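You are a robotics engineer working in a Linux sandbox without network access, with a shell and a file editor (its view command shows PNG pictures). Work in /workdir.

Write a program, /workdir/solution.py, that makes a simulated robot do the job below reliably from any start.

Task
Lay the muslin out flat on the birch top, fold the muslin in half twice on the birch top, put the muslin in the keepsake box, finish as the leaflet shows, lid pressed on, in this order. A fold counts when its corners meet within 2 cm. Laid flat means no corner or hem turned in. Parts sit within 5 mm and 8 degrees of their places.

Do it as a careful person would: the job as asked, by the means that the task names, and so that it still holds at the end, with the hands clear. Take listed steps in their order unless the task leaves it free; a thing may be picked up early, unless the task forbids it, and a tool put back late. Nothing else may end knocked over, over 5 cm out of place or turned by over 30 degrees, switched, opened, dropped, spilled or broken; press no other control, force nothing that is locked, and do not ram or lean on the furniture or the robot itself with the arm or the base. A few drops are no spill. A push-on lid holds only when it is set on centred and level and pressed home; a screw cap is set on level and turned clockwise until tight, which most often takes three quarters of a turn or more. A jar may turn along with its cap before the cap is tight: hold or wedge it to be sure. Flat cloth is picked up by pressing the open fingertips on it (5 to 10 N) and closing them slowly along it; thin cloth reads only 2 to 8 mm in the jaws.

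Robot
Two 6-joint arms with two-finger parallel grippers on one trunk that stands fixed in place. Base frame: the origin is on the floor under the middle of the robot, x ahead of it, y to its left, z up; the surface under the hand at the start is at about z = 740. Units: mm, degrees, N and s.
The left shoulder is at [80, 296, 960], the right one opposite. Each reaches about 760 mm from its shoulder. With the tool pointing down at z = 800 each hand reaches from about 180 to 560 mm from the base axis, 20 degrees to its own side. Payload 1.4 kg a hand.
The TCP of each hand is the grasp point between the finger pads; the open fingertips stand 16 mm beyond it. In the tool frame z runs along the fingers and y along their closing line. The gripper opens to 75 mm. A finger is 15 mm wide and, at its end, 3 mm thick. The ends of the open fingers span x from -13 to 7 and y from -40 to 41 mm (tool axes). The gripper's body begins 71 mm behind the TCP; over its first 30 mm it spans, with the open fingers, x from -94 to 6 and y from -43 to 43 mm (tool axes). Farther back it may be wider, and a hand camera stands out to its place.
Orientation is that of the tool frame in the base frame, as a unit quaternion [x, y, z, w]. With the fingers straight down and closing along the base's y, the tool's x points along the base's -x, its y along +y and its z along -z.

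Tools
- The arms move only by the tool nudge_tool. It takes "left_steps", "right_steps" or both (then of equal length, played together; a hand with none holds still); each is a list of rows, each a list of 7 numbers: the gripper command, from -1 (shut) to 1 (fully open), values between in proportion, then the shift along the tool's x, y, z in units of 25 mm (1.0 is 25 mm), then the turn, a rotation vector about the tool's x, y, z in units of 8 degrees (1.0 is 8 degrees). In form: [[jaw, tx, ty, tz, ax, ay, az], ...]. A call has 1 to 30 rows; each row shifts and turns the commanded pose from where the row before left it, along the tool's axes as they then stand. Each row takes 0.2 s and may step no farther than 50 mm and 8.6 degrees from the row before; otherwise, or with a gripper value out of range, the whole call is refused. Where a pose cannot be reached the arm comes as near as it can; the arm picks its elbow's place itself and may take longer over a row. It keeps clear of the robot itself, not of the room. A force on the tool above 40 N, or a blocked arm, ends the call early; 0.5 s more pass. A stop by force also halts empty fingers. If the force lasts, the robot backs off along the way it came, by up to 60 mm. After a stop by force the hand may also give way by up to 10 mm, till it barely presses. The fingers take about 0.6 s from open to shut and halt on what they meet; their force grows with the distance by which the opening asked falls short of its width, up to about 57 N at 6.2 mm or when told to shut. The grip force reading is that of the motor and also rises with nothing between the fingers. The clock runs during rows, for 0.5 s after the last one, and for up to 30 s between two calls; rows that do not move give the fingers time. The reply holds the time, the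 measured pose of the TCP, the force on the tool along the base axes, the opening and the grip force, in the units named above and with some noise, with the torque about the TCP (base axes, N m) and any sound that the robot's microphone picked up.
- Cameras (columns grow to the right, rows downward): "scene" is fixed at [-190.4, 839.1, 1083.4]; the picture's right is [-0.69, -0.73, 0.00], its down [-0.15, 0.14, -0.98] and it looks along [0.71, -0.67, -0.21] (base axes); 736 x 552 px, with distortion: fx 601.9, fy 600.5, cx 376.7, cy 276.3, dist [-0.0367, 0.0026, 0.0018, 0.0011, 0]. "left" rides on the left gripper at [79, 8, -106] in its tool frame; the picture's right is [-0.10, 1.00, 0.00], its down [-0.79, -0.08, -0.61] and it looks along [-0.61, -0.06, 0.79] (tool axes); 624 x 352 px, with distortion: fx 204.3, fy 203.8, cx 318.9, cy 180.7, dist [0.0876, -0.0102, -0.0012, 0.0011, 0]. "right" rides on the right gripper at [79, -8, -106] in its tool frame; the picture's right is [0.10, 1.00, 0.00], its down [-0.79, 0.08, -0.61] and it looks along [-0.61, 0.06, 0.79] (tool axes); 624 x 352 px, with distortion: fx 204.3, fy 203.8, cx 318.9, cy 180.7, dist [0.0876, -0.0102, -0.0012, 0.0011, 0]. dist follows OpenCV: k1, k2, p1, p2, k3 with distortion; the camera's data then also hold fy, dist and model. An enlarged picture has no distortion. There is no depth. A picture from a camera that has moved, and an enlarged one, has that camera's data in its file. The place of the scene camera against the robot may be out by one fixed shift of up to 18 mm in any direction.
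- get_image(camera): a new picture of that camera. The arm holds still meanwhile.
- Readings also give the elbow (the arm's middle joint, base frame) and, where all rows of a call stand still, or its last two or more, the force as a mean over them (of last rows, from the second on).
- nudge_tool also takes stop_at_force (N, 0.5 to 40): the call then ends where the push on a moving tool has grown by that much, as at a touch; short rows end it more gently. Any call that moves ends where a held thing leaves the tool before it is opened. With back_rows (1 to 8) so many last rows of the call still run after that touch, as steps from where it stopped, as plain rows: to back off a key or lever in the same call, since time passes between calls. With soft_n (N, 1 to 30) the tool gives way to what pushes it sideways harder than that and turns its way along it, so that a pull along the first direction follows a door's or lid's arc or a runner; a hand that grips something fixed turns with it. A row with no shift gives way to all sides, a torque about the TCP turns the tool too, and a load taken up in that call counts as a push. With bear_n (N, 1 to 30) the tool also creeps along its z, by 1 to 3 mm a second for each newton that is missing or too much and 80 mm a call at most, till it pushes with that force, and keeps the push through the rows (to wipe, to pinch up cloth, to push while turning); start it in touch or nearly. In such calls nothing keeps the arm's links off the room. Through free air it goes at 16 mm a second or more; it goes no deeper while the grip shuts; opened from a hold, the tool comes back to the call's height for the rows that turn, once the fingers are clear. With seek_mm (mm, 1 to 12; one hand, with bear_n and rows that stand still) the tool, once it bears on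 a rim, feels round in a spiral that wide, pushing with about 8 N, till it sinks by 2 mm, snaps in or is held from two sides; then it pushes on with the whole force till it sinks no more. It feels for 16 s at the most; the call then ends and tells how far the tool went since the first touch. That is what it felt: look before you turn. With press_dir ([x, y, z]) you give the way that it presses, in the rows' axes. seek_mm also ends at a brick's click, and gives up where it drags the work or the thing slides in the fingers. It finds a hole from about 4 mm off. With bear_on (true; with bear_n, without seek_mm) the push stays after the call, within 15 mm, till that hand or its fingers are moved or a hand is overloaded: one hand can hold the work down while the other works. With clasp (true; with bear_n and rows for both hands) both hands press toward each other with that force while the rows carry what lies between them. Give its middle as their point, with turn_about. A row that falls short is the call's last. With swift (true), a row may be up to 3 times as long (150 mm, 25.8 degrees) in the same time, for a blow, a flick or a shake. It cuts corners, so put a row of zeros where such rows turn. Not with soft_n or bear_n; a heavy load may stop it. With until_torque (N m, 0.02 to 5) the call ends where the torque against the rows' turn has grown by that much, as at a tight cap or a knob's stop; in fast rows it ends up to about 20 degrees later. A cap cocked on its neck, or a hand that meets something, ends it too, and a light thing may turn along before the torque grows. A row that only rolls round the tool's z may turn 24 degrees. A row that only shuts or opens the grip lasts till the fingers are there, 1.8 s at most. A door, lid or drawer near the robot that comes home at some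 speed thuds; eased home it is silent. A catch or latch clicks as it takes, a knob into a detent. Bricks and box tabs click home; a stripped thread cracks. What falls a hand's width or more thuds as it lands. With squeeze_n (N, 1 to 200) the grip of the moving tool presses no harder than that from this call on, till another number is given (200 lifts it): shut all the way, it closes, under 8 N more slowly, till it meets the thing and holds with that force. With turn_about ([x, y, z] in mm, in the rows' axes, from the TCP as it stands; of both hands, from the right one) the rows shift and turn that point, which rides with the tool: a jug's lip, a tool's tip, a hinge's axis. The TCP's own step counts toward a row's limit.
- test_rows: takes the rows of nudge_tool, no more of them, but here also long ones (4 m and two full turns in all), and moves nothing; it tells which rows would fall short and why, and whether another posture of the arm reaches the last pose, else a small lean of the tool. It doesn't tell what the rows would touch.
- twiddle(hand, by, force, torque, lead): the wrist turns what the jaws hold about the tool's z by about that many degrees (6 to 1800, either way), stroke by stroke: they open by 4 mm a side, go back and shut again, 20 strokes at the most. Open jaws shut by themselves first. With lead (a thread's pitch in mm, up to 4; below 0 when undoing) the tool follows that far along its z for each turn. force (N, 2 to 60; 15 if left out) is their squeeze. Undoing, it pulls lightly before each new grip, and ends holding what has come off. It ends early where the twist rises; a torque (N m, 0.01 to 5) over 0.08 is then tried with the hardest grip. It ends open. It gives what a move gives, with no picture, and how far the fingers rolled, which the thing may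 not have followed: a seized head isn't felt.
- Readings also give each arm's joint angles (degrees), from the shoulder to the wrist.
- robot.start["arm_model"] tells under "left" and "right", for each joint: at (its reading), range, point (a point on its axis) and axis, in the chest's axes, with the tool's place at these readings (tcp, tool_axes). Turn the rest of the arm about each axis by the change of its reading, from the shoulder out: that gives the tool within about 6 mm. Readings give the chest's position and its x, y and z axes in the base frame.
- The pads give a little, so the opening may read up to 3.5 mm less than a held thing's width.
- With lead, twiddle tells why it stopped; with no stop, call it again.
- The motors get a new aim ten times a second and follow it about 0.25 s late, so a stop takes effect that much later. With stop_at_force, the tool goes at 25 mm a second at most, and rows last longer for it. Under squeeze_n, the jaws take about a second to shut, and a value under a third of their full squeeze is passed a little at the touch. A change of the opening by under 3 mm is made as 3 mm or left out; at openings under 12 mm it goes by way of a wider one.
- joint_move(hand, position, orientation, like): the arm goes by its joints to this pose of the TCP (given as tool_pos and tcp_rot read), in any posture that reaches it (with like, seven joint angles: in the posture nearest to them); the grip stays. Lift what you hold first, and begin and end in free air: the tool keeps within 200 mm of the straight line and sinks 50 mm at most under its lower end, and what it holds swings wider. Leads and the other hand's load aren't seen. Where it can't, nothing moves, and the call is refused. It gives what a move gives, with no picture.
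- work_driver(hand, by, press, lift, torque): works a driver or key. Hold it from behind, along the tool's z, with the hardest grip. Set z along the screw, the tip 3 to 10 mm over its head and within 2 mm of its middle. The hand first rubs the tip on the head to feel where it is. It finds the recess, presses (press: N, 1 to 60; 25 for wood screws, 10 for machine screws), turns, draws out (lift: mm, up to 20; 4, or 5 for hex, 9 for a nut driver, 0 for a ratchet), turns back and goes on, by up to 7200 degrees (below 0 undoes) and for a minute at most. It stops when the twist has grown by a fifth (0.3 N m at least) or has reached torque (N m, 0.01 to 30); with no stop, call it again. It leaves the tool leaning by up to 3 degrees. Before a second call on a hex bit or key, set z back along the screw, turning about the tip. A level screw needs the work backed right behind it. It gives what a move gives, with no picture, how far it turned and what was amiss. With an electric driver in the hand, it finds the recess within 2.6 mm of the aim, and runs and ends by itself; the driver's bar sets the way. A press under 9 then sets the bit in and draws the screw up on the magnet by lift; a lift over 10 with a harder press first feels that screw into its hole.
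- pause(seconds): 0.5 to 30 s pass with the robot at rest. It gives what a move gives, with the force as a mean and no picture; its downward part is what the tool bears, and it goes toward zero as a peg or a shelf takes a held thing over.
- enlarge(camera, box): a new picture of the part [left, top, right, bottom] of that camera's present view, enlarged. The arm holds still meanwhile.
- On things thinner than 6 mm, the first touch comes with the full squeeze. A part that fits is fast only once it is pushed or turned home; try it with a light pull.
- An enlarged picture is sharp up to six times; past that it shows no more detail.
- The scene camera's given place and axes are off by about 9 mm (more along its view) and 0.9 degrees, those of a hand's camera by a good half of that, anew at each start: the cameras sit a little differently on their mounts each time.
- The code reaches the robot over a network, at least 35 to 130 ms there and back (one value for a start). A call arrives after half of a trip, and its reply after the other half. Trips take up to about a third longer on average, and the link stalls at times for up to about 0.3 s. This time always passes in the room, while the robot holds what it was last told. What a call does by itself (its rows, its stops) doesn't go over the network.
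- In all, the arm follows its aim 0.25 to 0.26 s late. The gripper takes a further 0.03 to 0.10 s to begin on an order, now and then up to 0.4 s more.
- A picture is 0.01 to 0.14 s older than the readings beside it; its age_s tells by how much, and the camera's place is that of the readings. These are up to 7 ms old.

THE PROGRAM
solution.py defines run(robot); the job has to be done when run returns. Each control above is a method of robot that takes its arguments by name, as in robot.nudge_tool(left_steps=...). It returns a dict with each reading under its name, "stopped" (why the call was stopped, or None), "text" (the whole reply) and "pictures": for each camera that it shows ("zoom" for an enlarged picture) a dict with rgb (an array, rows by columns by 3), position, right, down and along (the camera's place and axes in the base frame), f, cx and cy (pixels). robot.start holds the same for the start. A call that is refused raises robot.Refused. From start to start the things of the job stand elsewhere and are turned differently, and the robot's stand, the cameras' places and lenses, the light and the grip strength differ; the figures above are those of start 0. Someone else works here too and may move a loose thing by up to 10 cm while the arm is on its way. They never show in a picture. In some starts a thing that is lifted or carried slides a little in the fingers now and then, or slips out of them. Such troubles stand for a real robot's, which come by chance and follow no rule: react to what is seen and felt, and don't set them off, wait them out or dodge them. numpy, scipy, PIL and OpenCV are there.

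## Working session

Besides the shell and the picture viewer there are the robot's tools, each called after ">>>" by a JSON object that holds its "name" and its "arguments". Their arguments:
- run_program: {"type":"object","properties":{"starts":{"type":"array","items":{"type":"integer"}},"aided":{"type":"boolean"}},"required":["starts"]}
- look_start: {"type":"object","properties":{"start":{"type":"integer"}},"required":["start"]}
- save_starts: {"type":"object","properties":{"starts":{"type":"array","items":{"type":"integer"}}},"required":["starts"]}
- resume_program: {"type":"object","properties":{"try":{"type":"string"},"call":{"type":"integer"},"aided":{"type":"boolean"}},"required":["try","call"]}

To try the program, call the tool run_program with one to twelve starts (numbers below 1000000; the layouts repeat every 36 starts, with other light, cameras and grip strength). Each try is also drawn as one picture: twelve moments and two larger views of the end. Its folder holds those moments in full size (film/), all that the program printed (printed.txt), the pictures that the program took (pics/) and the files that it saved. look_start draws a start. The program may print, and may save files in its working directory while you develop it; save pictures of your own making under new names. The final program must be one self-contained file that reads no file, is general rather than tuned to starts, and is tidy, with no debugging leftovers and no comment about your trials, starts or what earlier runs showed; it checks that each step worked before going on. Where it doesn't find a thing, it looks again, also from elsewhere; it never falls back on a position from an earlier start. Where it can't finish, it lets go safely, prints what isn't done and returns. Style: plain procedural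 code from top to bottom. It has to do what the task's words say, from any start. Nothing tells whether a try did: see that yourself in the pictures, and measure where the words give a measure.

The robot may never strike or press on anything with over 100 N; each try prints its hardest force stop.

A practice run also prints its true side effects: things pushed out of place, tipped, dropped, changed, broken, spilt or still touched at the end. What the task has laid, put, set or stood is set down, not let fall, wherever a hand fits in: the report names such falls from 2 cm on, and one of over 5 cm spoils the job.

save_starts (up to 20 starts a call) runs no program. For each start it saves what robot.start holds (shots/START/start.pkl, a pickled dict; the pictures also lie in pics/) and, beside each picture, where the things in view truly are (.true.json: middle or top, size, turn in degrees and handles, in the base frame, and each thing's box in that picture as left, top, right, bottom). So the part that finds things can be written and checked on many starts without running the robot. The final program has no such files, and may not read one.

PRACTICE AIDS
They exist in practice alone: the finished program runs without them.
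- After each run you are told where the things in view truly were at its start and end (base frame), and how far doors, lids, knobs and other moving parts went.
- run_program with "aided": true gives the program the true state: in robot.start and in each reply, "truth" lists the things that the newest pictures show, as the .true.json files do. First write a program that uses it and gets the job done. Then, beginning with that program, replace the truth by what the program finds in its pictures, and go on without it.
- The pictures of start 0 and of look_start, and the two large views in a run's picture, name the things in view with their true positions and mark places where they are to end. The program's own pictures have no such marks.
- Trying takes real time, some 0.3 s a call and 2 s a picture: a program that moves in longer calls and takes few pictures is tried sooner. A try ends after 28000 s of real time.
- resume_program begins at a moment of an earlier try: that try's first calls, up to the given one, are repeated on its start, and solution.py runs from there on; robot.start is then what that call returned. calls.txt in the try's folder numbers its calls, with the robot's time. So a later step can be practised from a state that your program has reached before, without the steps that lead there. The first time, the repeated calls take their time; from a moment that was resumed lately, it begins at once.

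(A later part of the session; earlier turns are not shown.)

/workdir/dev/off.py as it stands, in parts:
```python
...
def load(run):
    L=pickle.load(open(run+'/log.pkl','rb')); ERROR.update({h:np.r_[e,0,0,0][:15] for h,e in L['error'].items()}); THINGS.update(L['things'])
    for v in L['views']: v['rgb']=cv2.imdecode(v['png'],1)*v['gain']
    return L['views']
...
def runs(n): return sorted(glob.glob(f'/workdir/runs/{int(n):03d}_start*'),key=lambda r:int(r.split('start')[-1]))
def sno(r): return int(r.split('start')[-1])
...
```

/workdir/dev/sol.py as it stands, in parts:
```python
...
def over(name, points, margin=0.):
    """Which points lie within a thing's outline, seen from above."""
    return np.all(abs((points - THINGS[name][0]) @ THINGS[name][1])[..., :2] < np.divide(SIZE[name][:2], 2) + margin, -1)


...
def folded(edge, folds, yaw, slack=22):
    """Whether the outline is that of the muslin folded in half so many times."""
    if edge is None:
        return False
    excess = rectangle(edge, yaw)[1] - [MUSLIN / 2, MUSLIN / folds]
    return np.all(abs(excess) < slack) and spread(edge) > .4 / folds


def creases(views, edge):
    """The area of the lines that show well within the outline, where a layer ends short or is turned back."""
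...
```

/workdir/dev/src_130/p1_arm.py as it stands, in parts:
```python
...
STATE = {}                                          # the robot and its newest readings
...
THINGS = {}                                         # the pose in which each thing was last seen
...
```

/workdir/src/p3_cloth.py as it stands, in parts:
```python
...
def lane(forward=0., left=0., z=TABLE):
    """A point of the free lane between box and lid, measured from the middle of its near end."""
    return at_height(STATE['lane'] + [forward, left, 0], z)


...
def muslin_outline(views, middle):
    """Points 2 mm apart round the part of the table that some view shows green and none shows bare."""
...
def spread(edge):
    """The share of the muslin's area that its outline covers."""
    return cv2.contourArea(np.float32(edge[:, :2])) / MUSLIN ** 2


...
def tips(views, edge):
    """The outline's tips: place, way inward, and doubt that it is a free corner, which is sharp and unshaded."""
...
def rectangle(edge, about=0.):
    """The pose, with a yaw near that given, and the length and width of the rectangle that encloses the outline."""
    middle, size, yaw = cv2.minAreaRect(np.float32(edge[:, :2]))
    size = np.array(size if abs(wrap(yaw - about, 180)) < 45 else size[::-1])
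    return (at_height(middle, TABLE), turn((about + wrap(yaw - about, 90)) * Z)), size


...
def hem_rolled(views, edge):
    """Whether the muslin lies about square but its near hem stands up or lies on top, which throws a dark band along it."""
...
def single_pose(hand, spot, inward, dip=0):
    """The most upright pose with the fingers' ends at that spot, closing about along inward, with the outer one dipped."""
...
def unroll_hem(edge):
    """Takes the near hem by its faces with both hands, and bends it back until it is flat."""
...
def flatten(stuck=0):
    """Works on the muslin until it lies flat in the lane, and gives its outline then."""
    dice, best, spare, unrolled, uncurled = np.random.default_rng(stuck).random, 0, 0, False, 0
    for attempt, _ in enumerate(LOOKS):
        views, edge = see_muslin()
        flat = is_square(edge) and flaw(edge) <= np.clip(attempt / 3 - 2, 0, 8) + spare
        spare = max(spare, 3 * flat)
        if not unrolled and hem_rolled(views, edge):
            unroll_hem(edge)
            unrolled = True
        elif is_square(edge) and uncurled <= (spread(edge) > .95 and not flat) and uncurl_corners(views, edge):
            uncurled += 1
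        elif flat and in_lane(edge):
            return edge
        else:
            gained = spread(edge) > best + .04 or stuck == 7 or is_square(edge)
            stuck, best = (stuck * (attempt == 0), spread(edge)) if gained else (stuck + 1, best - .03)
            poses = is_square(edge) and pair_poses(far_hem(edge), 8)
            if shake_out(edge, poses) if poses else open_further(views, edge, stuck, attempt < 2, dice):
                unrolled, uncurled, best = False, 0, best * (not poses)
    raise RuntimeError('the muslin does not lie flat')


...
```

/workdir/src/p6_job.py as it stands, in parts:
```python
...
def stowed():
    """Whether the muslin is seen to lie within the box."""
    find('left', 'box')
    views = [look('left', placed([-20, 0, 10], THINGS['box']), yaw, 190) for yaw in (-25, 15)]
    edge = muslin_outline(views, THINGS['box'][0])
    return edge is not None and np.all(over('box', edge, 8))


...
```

View /workdir/dev/a.png

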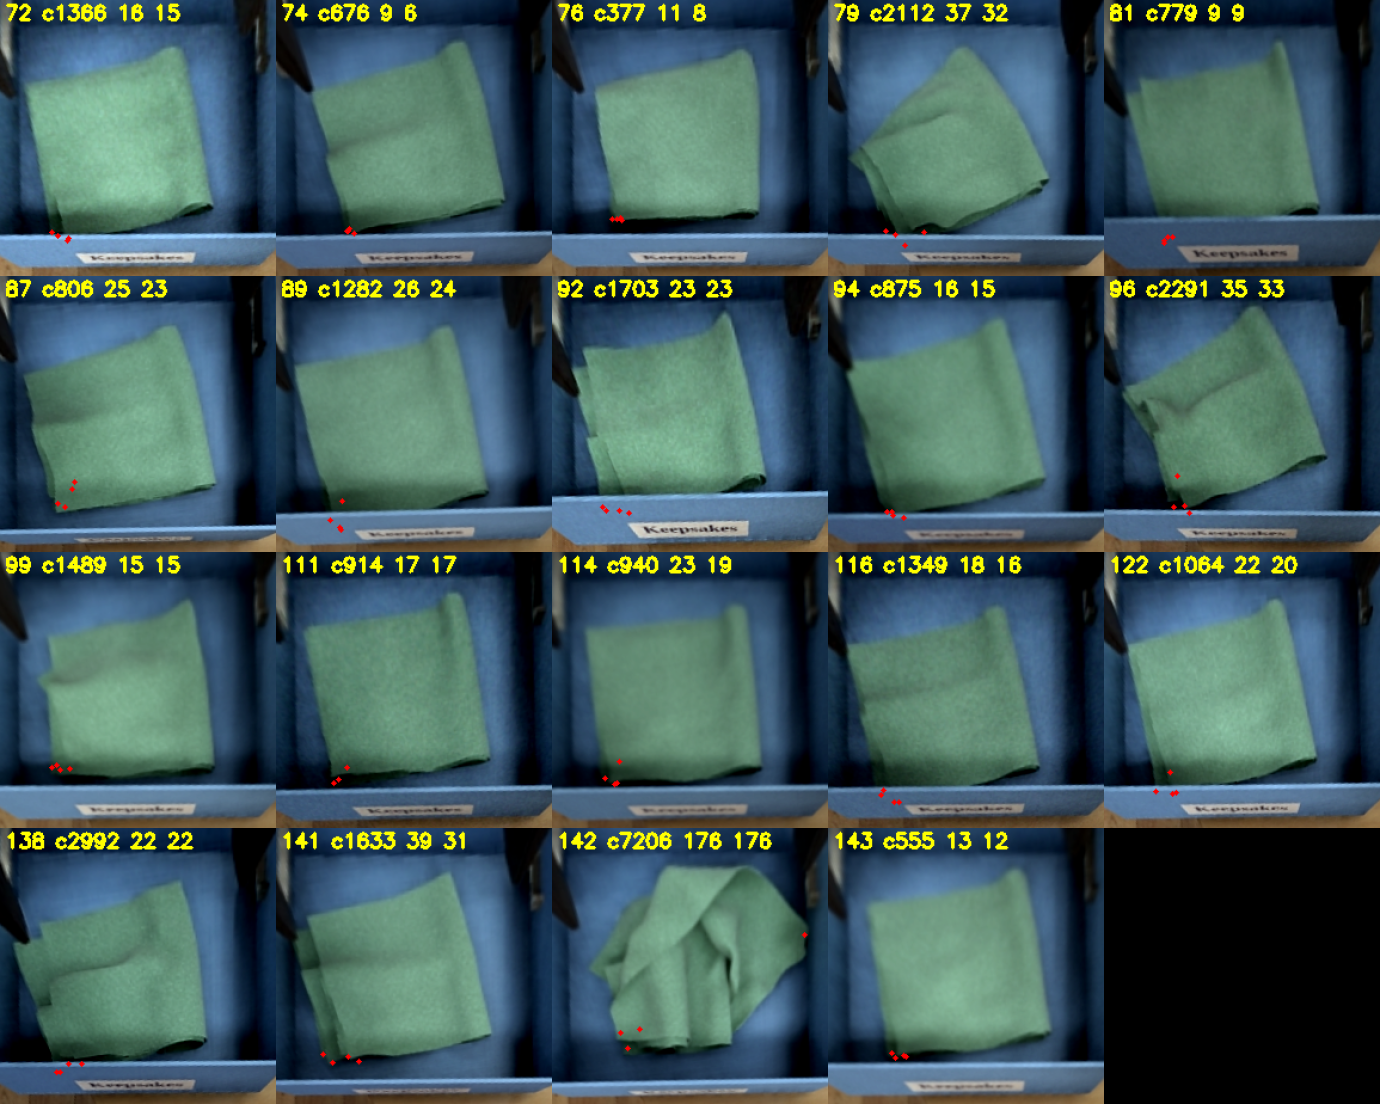

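```bash
cd /workdir; cp -r src dev/src_131; python - <<'E'
import re
p='src/p3_cloth.py'; s=open(p).read()
s=s.replace("np.random.default_rng(stuck).random, 0, 0, False, 0","np.random.default_rng(stuck).random, 0, 0, 0, 0")
s=s.replace("""        if not unrolled and hem_rolled(views, edge):
            unroll_hem(edge)
            unrolled = True
""","""        if spread(edge) > unrolled and hem_rolled(views, edge):
            unroll_hem(edge)
            unrolled = spread(edge) + .03
""")
s=s.replace("unrolled, uncurled, best = False, 0, best * (not poses)","unrolled, uncurled, best = 0, 0, best * (not poses)")
open(p,'w').write(s)
p='src/p6_job.py'; s=open(p).read()
s=s.replace('''"""Whether the muslin is seen to lie within the box."""''','''"""Whether the muslin is seen to lie within the box, still folded."""''')
s=s.replace("return edge is not None and np.all(over('box', edge, 8))","return folded(edge, 2, 0, 32) and np.all(over('box', edge, 8)) and creases(views, edge) < 4500")
open(p,'w').write(s)
E
bash dev/mk.sh x1 x3 c5 c6 c7 e71; cd dev; cat > v133.py <<'E'
from off import *
for n in (130,131):
  for r in runs(n):
    V=load(r); L=pickle.load(open(r+'/log.pkl','rb')); STATE.update(L['state'])
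    O=[v for v in V if 'stowed' in v['tag'] and 'find' not in v['tag'] and 'locate' not in v['tag']]
    if O:
        vs=O[-2:]; THINGS.update(vs[1]['things']); b=THINGS['box']; edge=muslin_outline(vs,b[0])
        ok=folded(edge, 2, 0, 32) and np.all(over('box', edge, 8)) and creases(vs, edge) < 4500
        print(sno(r),ok,end=' ')
        if sno(r) in (142,138,96,143):
          for att in range(4):
            print([(p.round()[:2].tolist(), bool(single_pose('left', p + (30+10*att) * i, i))) for p,i,_ in sorted(tips(vs, edge), key=lambda tip: tip[0][1] - tip[0][0])])
    O=[v for v in V if 'see_muslin' in v['tag']]; out=open(r+'/out.txt').read().split('\n'); k=-1
    for l in out:
        if ' look ' in l and 'muslin' in l: k=int(l.split('look ')[1].split()[0])
        if 'unroll_hem ->' in l and 2*k+3<len(O):
            a,b=O[2*k:2*k+2],O[2*k+2:2*k+4]; ea,eb=muslin_outline(a,lane(120)),muslin_outline(b,lane(120))
            if spread(eb)>=.93 and hem_rolled(b,eb): print('      unroll',sno(r),k,round(spread(ea),2),round(spread(eb),2),rectangle(eb)[1], b[1]['truth']['muslin']['own_corners'])
E
python v133.py; cat ../src/p1_arm.py
```

```text
72 True 74 True 76 True 79 True 81 True 87 True 89 True 92 True 94 True 96 True [([630.0, 452.0], False), ([498.0, 391.0], True), ([554.0, 566.0], False), ([462.0, 526.0], False)]
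[([630.0, 452.0], False), ([498.0, 391.0], True), ([554.0, 566.0], False), ([462.0, 526.0], True)]
[([630.0, 452.0], False), ([498.0, 391.0], True), ([554.0, 566.0], True), ([462.0, 526.0], True)]
[([630.0, 452.0], True), ([498.0, 391.0], True), ([554.0, 566.0], True), ([462.0, 526.0], True)]
99 True       unroll 109 30 0.85 0.99 [276.5 277.6] [[289.0, 228.0, 753.0], [527.0, 194.0, 741.0], [518.0, -61.0, 741.0], [256.0, -28.0, 752.0]]
111 True 114 True 116 True 122 True 138 True [([556.0, 525.0], True), ([420.0, 500.0], True), ([507.0, 666.0], False), ([397.0, 627.0], False)]
[([556.0, 525.0], True), ([420.0, 500.0], True), ([507.0, 666.0], False), ([397.0, 627.0], False)]
[([556.0, 525.0], True), ([420.0, 500.0], True), ([507.0, 666.0], False), ([397.0, 627.0], False)]
[([556.0, 525.0], True), ([420.0, 500.0], True), ([507.0, 666.0], True), ([397.0, 627.0], True)]
141 True 142 False [([466.0, 457.0], False), ([518.0, 580.0], False), ([366.0, 523.0], True), ([433.0, 646.0], False), ([358.0, 615.0], False)]
[([466.0, 457.0], False), ([518.0, 580.0], True), ([366.0, 523.0], True), ([433.0, 646.0], True), ([358.0, 615.0], True)]
[([466.0, 457.0], False), ([518.0, 580.0], True), ([366.0, 523.0], True), ([433.0, 646.0], True), ([358.0, 615.0], True)]
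[([466.0, 457.0], False), ([518.0, 580.0], True), ([366.0, 523.0], True), ([433.0, 646.0], True), ([358.0, 615.0], True)]
143 True [([618.0, 517.0], False), ([480.0, 490.0], True), ([587.0, 647.0], False), ([456.0, 629.0], False)]
[([618.0, 517.0], True), ([480.0, 490.0], True), ([587.0, 647.0], False), ([456.0, 629.0], True)]
[([618.0, 517.0], True), ([480.0, 490.0], True), ([587.0, 647.0], False), ([456.0, 629.0], True)]
[([618.0, 517.0], True), ([480.0, 490.0], True), ([587.0, 647.0], False), ([456.0, 629.0], True)]
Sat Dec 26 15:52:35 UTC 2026
"""Lay out and fold the muslin, pack the keepsake box as the leaflet shows, and press its lid on.

Lengths are in mm and angles in degrees, in the base frame. A pose is (position, rotation matrix).
"""
import cv2
import numpy as np
from scipy.ndimage import map_coordinates
from scipy.spatial.transform import Rotation
from scipy.stats import theilslopes

HANDS = ('left', 'right')
SIDE = {'left': 1, 'right': -1}
X, Y, Z = np.eye(3)
TABLE = 740.
FINGERTIP = 16.
JOINT_RANGE = np.array([[-140, 140], [-88, 118], [16, 175], [-88, 88], [-88, 88], [-118, 118.]])
HAND_HULL = np.array([[79, 0, -106], [-94, -43, -71], [-94, 43, -71], [6, -43, -71], [6, 43, -71.]])
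TRUNK_FRONT, TRUNK_TOP, TRUNK_SIDE = 190., 895., 505.

STATE = {}                                          # the robot and its newest readings
AIM = {}                                            # each hand's commanded pose, as the motors read
JAW = {}                                            # each hand's commanded opening
ERROR = {hand: np.zeros(15) for hand in HANDS}      # joint offsets, camera shift and turn, shoulder shift
THINGS = {}                                         # the pose in which each thing was last seen


# ---------------------------------------------------------------- geometry

def turn(vector):
    return cv2.Rodrigues(np.radians(np.asarray(vector, float)))[0]


def turn_vector(rotation):
    return Rotation.from_matrix(rotation).as_rotvec(degrees=True)


def unit(vector):
    return vector / np.linalg.norm(vector)


def distance(a, b):
    return np.linalg.norm(np.asarray(a)[..., :2] - np.asarray(b)[..., :2], axis=-1)


def bearing(vector):
    return np.degrees(np.arctan2(vector[1], vector[0]))


def heading(yaw):
    return turn(yaw * Z)[:, 0]


def wrap(angle, period=360):
    return (angle + period / 2) % period - period / 2


def at_height(point, z):
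    return np.array([point[0], point[1], z], float)


def placed(points, pose):
    return np.asarray(points) @ pose[1].T + pose[0]


def downward(yaw=0., pitch=0., roll=0.):
    """A tool that points down, faces along yaw, and has its fingertips swung forward by pitch."""
    return turn(yaw * Z) @ turn(-pitch * Y) @ turn(roll * X) @ np.diag([-1., 1., -1.])


# ---------------------------------------------------------------- kinematics

def shoulder(hand):
    return np.array([60., 300. * SIDE[hand], 960.])


def azimuth(hand, point):
    return bearing(np.asarray(point)[:2] - shoulder(hand)[:2])


def tool_pose(hand, q):
    rotation = turn(q[0] * Z)
    position = shoulder(hand) + rotation @ [20, 0, 0]
    for angle, link in zip(q[1:4], ([0, 0, 264.2], [-59.8, 0, 245], [0, 0, 73.8])):
        rotation = rotation @ turn(angle * Y)
        position = position + rotation @ link
    rotation = rotation @ turn(q[4] * X) @ turn(q[5] * Z)
    return position + rotation @ [44.1, 0, 166.6], rotation


def joints(hand, pose):
    """The joint angles for a pose; beyond the arm's length, those of the stretched arm."""
    position, rotation = pose
    wrist = position - rotation @ [44.1, 0, 166.6] - shoulder(hand)
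    swing = bearing(wrist)
    local = turn(-swing * Z) @ rotation
    side = np.degrees(np.arcsin(-local[1, 2]))
    pitch = np.degrees(np.arctan2(local[0, 2], local[2, 2])) % 360
    roll = bearing((turn(-side * X) @ turn(-pitch * Y) @ local)[:, 0])
    out = np.hypot(*wrist[:2]) - 20 - 73.8 * np.sin(np.radians(pitch))
    up = wrist[2] - 73.8 * np.cos(np.radians(pitch))
    bend = np.arccos(np.clip((out ** 2 + up ** 2 - 264.2 ** 2 - 252.2 ** 2) / (2 * 264.2 * 252.2), -1, 1))
    upper = np.degrees(np.arctan2(out, up) - np.arctan2(252.2 * np.sin(bend), 264.2 + 252.2 * np.cos(bend)))
    elbow = np.degrees(bend) + 13.72
    return np.array([swing, upper, elbow, pitch - upper - elbow, side, roll])


def forearm_reach(hand, pose):
    """How far ahead the end of the forearm stands."""
    swing, upper, elbow = np.radians(joints(hand, pose)[:3] - [0, 0, 13.72])
    return shoulder(hand)[0] + np.cos(swing) * (20 + 264.2 * np.sin(upper) + 252.2 * np.sin(upper + elbow))


def slack(q, error):
    """How far the joints truly stand from their readings: fixed offsets and the elbow's sag."""
    return error[:6] + [0, 0, .55 * np.sin(np.radians(q[1] + q[2] - 14)), 0, 0, 0]


def true_pose(hand, q, error=None):
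    error = ERROR[hand] if error is None else error
    position, rotation = tool_pose(hand, q + slack(q, error))
    return position + error[12:], rotation


def read_joints(hand, pose):
    q = joints(hand, (pose[0] - ERROR[hand][12:], pose[1]))
    return q - slack(q, ERROR[hand])


def reachable(hand, pose, margin=3.):
    q, hull = read_joints(hand, pose), placed(HAND_HULL, pose)
    return bool(np.all(q > JOINT_RANGE[:, 0] + margin) and np.all(q < JOINT_RANGE[:, 1] - margin) and q[2] > 35
                and np.all((hull[:, 0] > TRUNK_FRONT + margin) | (hull[:, 2] > TRUNK_TOP) | (abs(hull[:, 1]) > TRUNK_SIDE)))


def leaning(hand, position, rotation):
    """That pose, leant as little as the arm needs to reach it, and drawn toward its resting pose if that is not enough."""
    for part in np.arange(0, 1, .05):
        point, axes = between((np.asarray(position, float), rotation), rest_pose(hand), part)
        for lean in sorted(range(-24, 70, 2), key=abs):
            pose = point, turn(lean * heading(azimuth(hand, point) - 90)) @ axes
            if reachable(hand, pose):
                return pose
    return rest_pose(hand)


def pitched(hand, ends, yaw, least=0):
    """The pose with the fingers' ends at that point, closing level, and pitched as little as the arm needs."""
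    for pitch in range(least, 50, 2):
        rotation = downward(yaw, pitch)
        pose = ends - rotation @ [0, 0, FINGERTIP], rotation
        if reachable(hand, pose, 5) and reachable(hand, (pose[0] + 25 * Z, rotation), 2):
            return pose
    return None


def raised(hand, pose, height):
    return leaning(hand, pose[0] + height * Z, pose[1])


# ---------------------------------------------------------------- motion

def reading(hand):
    reply = STATE['reply']
    return np.array(reply[hand + '_tool_pos'], float), Rotation.from_quat(reply[hand + '_tcp_rot']).as_matrix()


def where(hand):
    return true_pose(hand, joints(hand, reading(hand)))


def aimed(hand):
    return true_pose(hand, joints(hand, AIM[hand]))


def opening(hand):
    return STATE['reply'][hand + '_gripper_width']


def step_count(a, b, step, spin=None):
    angle = np.linalg.norm(turn_vector(a[1].T @ b[1]))
    return max(1, int(np.ceil(max(np.linalg.norm(b[0] - a[0]) / step, angle / (spin or min(7.5, step / 4 + 2))))))


def between(a, b, part):
    return a[0] + (b[0] - a[0]) * part, a[1] @ turn(turn_vector(a[1].T @ b[1]) * part)


def route(hand, a, b, step=40., count=None):
    """Poses along the straight line from a to b; by way of the joints where that is out of reach."""
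    count = count or step_count(a, b, step)
    path = [between(a, b, (i + 1) / count) for i in range(count)]
    if all(reachable(hand, pose, .5) for pose in path[:-1]):
        return path
    first, last = read_joints(hand, a), read_joints(hand, b)
    while True:
        path = [true_pose(hand, first + (last - first) * (i + 1) / count) for i in range(count)]
        if all(step_count(u, v, step) == 1 for u, v in zip([a] + path, path)):
            return path
        count += 1


def rows_for(paths, jaw):
    """The rows that take the hands along their paths; long steps are split, and AIM and JAW follow."""
    rows = {hand: [] for hand in paths}
    JAW.update({} if jaw is None else dict.fromkeys(paths, float(jaw)))
    for i in range(max(len(path) for path in paths.values())):
        legs = {hand: (AIM[hand], tool_pose(hand, read_joints(hand, path[min(i, len(path) - 1)])))
                for hand, path in paths.items()}
        count = max(step_count(*leg, 48, 8.3) for leg in legs.values())
        for hand, leg in legs.items():
            for part in np.arange(1, count + 1) / count:
                (position, rotation), AIM[hand] = AIM[hand], between(*leg, part)
                step = np.r_[rotation.T @ (AIM[hand][0] - position) / 25, turn_vector(rotation.T @ AIM[hand][1]) / 8]
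                rows[hand].append([JAW[hand] / 37.5 - 1] + np.round(step, 6).tolist())
    return rows


def send(rows, **options):
    """Has the hands run their rows, and listens for the lid. False if they were stopped on the way."""
    reply = STATE['reply'] = STATE['robot'].nudge_tool(**{hand + '_steps': rows[hand] for hand in rows}, **options)
    STATE['snapped'] = 'pop' not in reply['text'] and ('snap' in reply['text'] or STATE.get('snapped'))
    if not reply['stopped'] and 'as far as' not in reply['text']:
        return True
    for hand in rows:
        AIM[hand] = reading(hand)
        if not reply['stopped']:
            renew_aim(hand)
    return False


def play(paths, jaw=None, rest=0, **options):
    """Runs the hands along paths of true poses. False if they were stopped on the way."""
    rows = rows_for({hand: path + path[-1:] * rest for hand, path in paths.items()}, jaw)
    return all(send({hand: rows[hand][first:first + 30] for hand in rows}, **options)
               for first in range(0, max(map(len, rows.values())), 30))


def renew_aim(hand):
    """Gives the robot the hand's aim outright, after rows that it could not follow to their end."""
    try:
        STATE['reply'] = STATE['robot'].joint_move(hand=hand, position=AIM[hand][0].tolist(),
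                                                   orientation=Rotation.from_matrix(AIM[hand][1]).as_quat().tolist())
    except STATE['robot'].Refused:
        pass


def move(hand, *poses, step=40., jaw=None, rest=0, **options):
    path = [aimed(hand)]
    for pose in poses:
        path += route(hand, path[-1], pose, step)
    return play({hand: path[1:]}, jaw, rest, **options)


def shift(hand, offset, **options):
    position, rotation = aimed(hand)
    return move(hand, leaning(hand, position + offset, rotation), **options)


def move_both(poses, step=40., jaw=None, rest=0, count=None, **options):
    count = count or max(step_count(aimed(hand), pose, step) for hand, pose in poses.items())
    paths = {hand: route(hand, aimed(hand), pose, step, count) for hand, pose in poses.items()}
    return play(paths, jaw, rest, **options)


def corrected(hand, pose, gain=.85):
    """The hand's aim, moved on by what the hand still lacks of that pose."""
    (position, rotation), aim = where(hand), aimed(hand)
    return aim[0] + gain * (pose[0] - position), turn(gain * turn_vector(pose[1] @ rotation.T)) @ aim[1]


def home_in(poses, tolerance=2.5, rounds=3):
    for _ in range(rounds):
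        off = {hand: pose for hand, pose in poses.items() if np.linalg.norm(pose[0] - where(hand)[0]) > tolerance}
        if not off:
            return
        move_both({hand: corrected(hand, pose) for hand, pose in off.items()}, step=15)


def grip(hands, width):
    """Sets the fingers to that opening, with the arms at rest."""
    JAW.update(dict.fromkeys(hands, float(width)))
    send({hand: [[width / 37.5 - 1, 0, 0, 0, 0, 0, 0]] for hand in hands})


def rest_pose(hand):
    return np.array([280., 300. * SIDE[hand], 980.]), downward()


def park(hand, **options):
    move(hand, leaning(hand, *rest_pose(hand)), **options)
```

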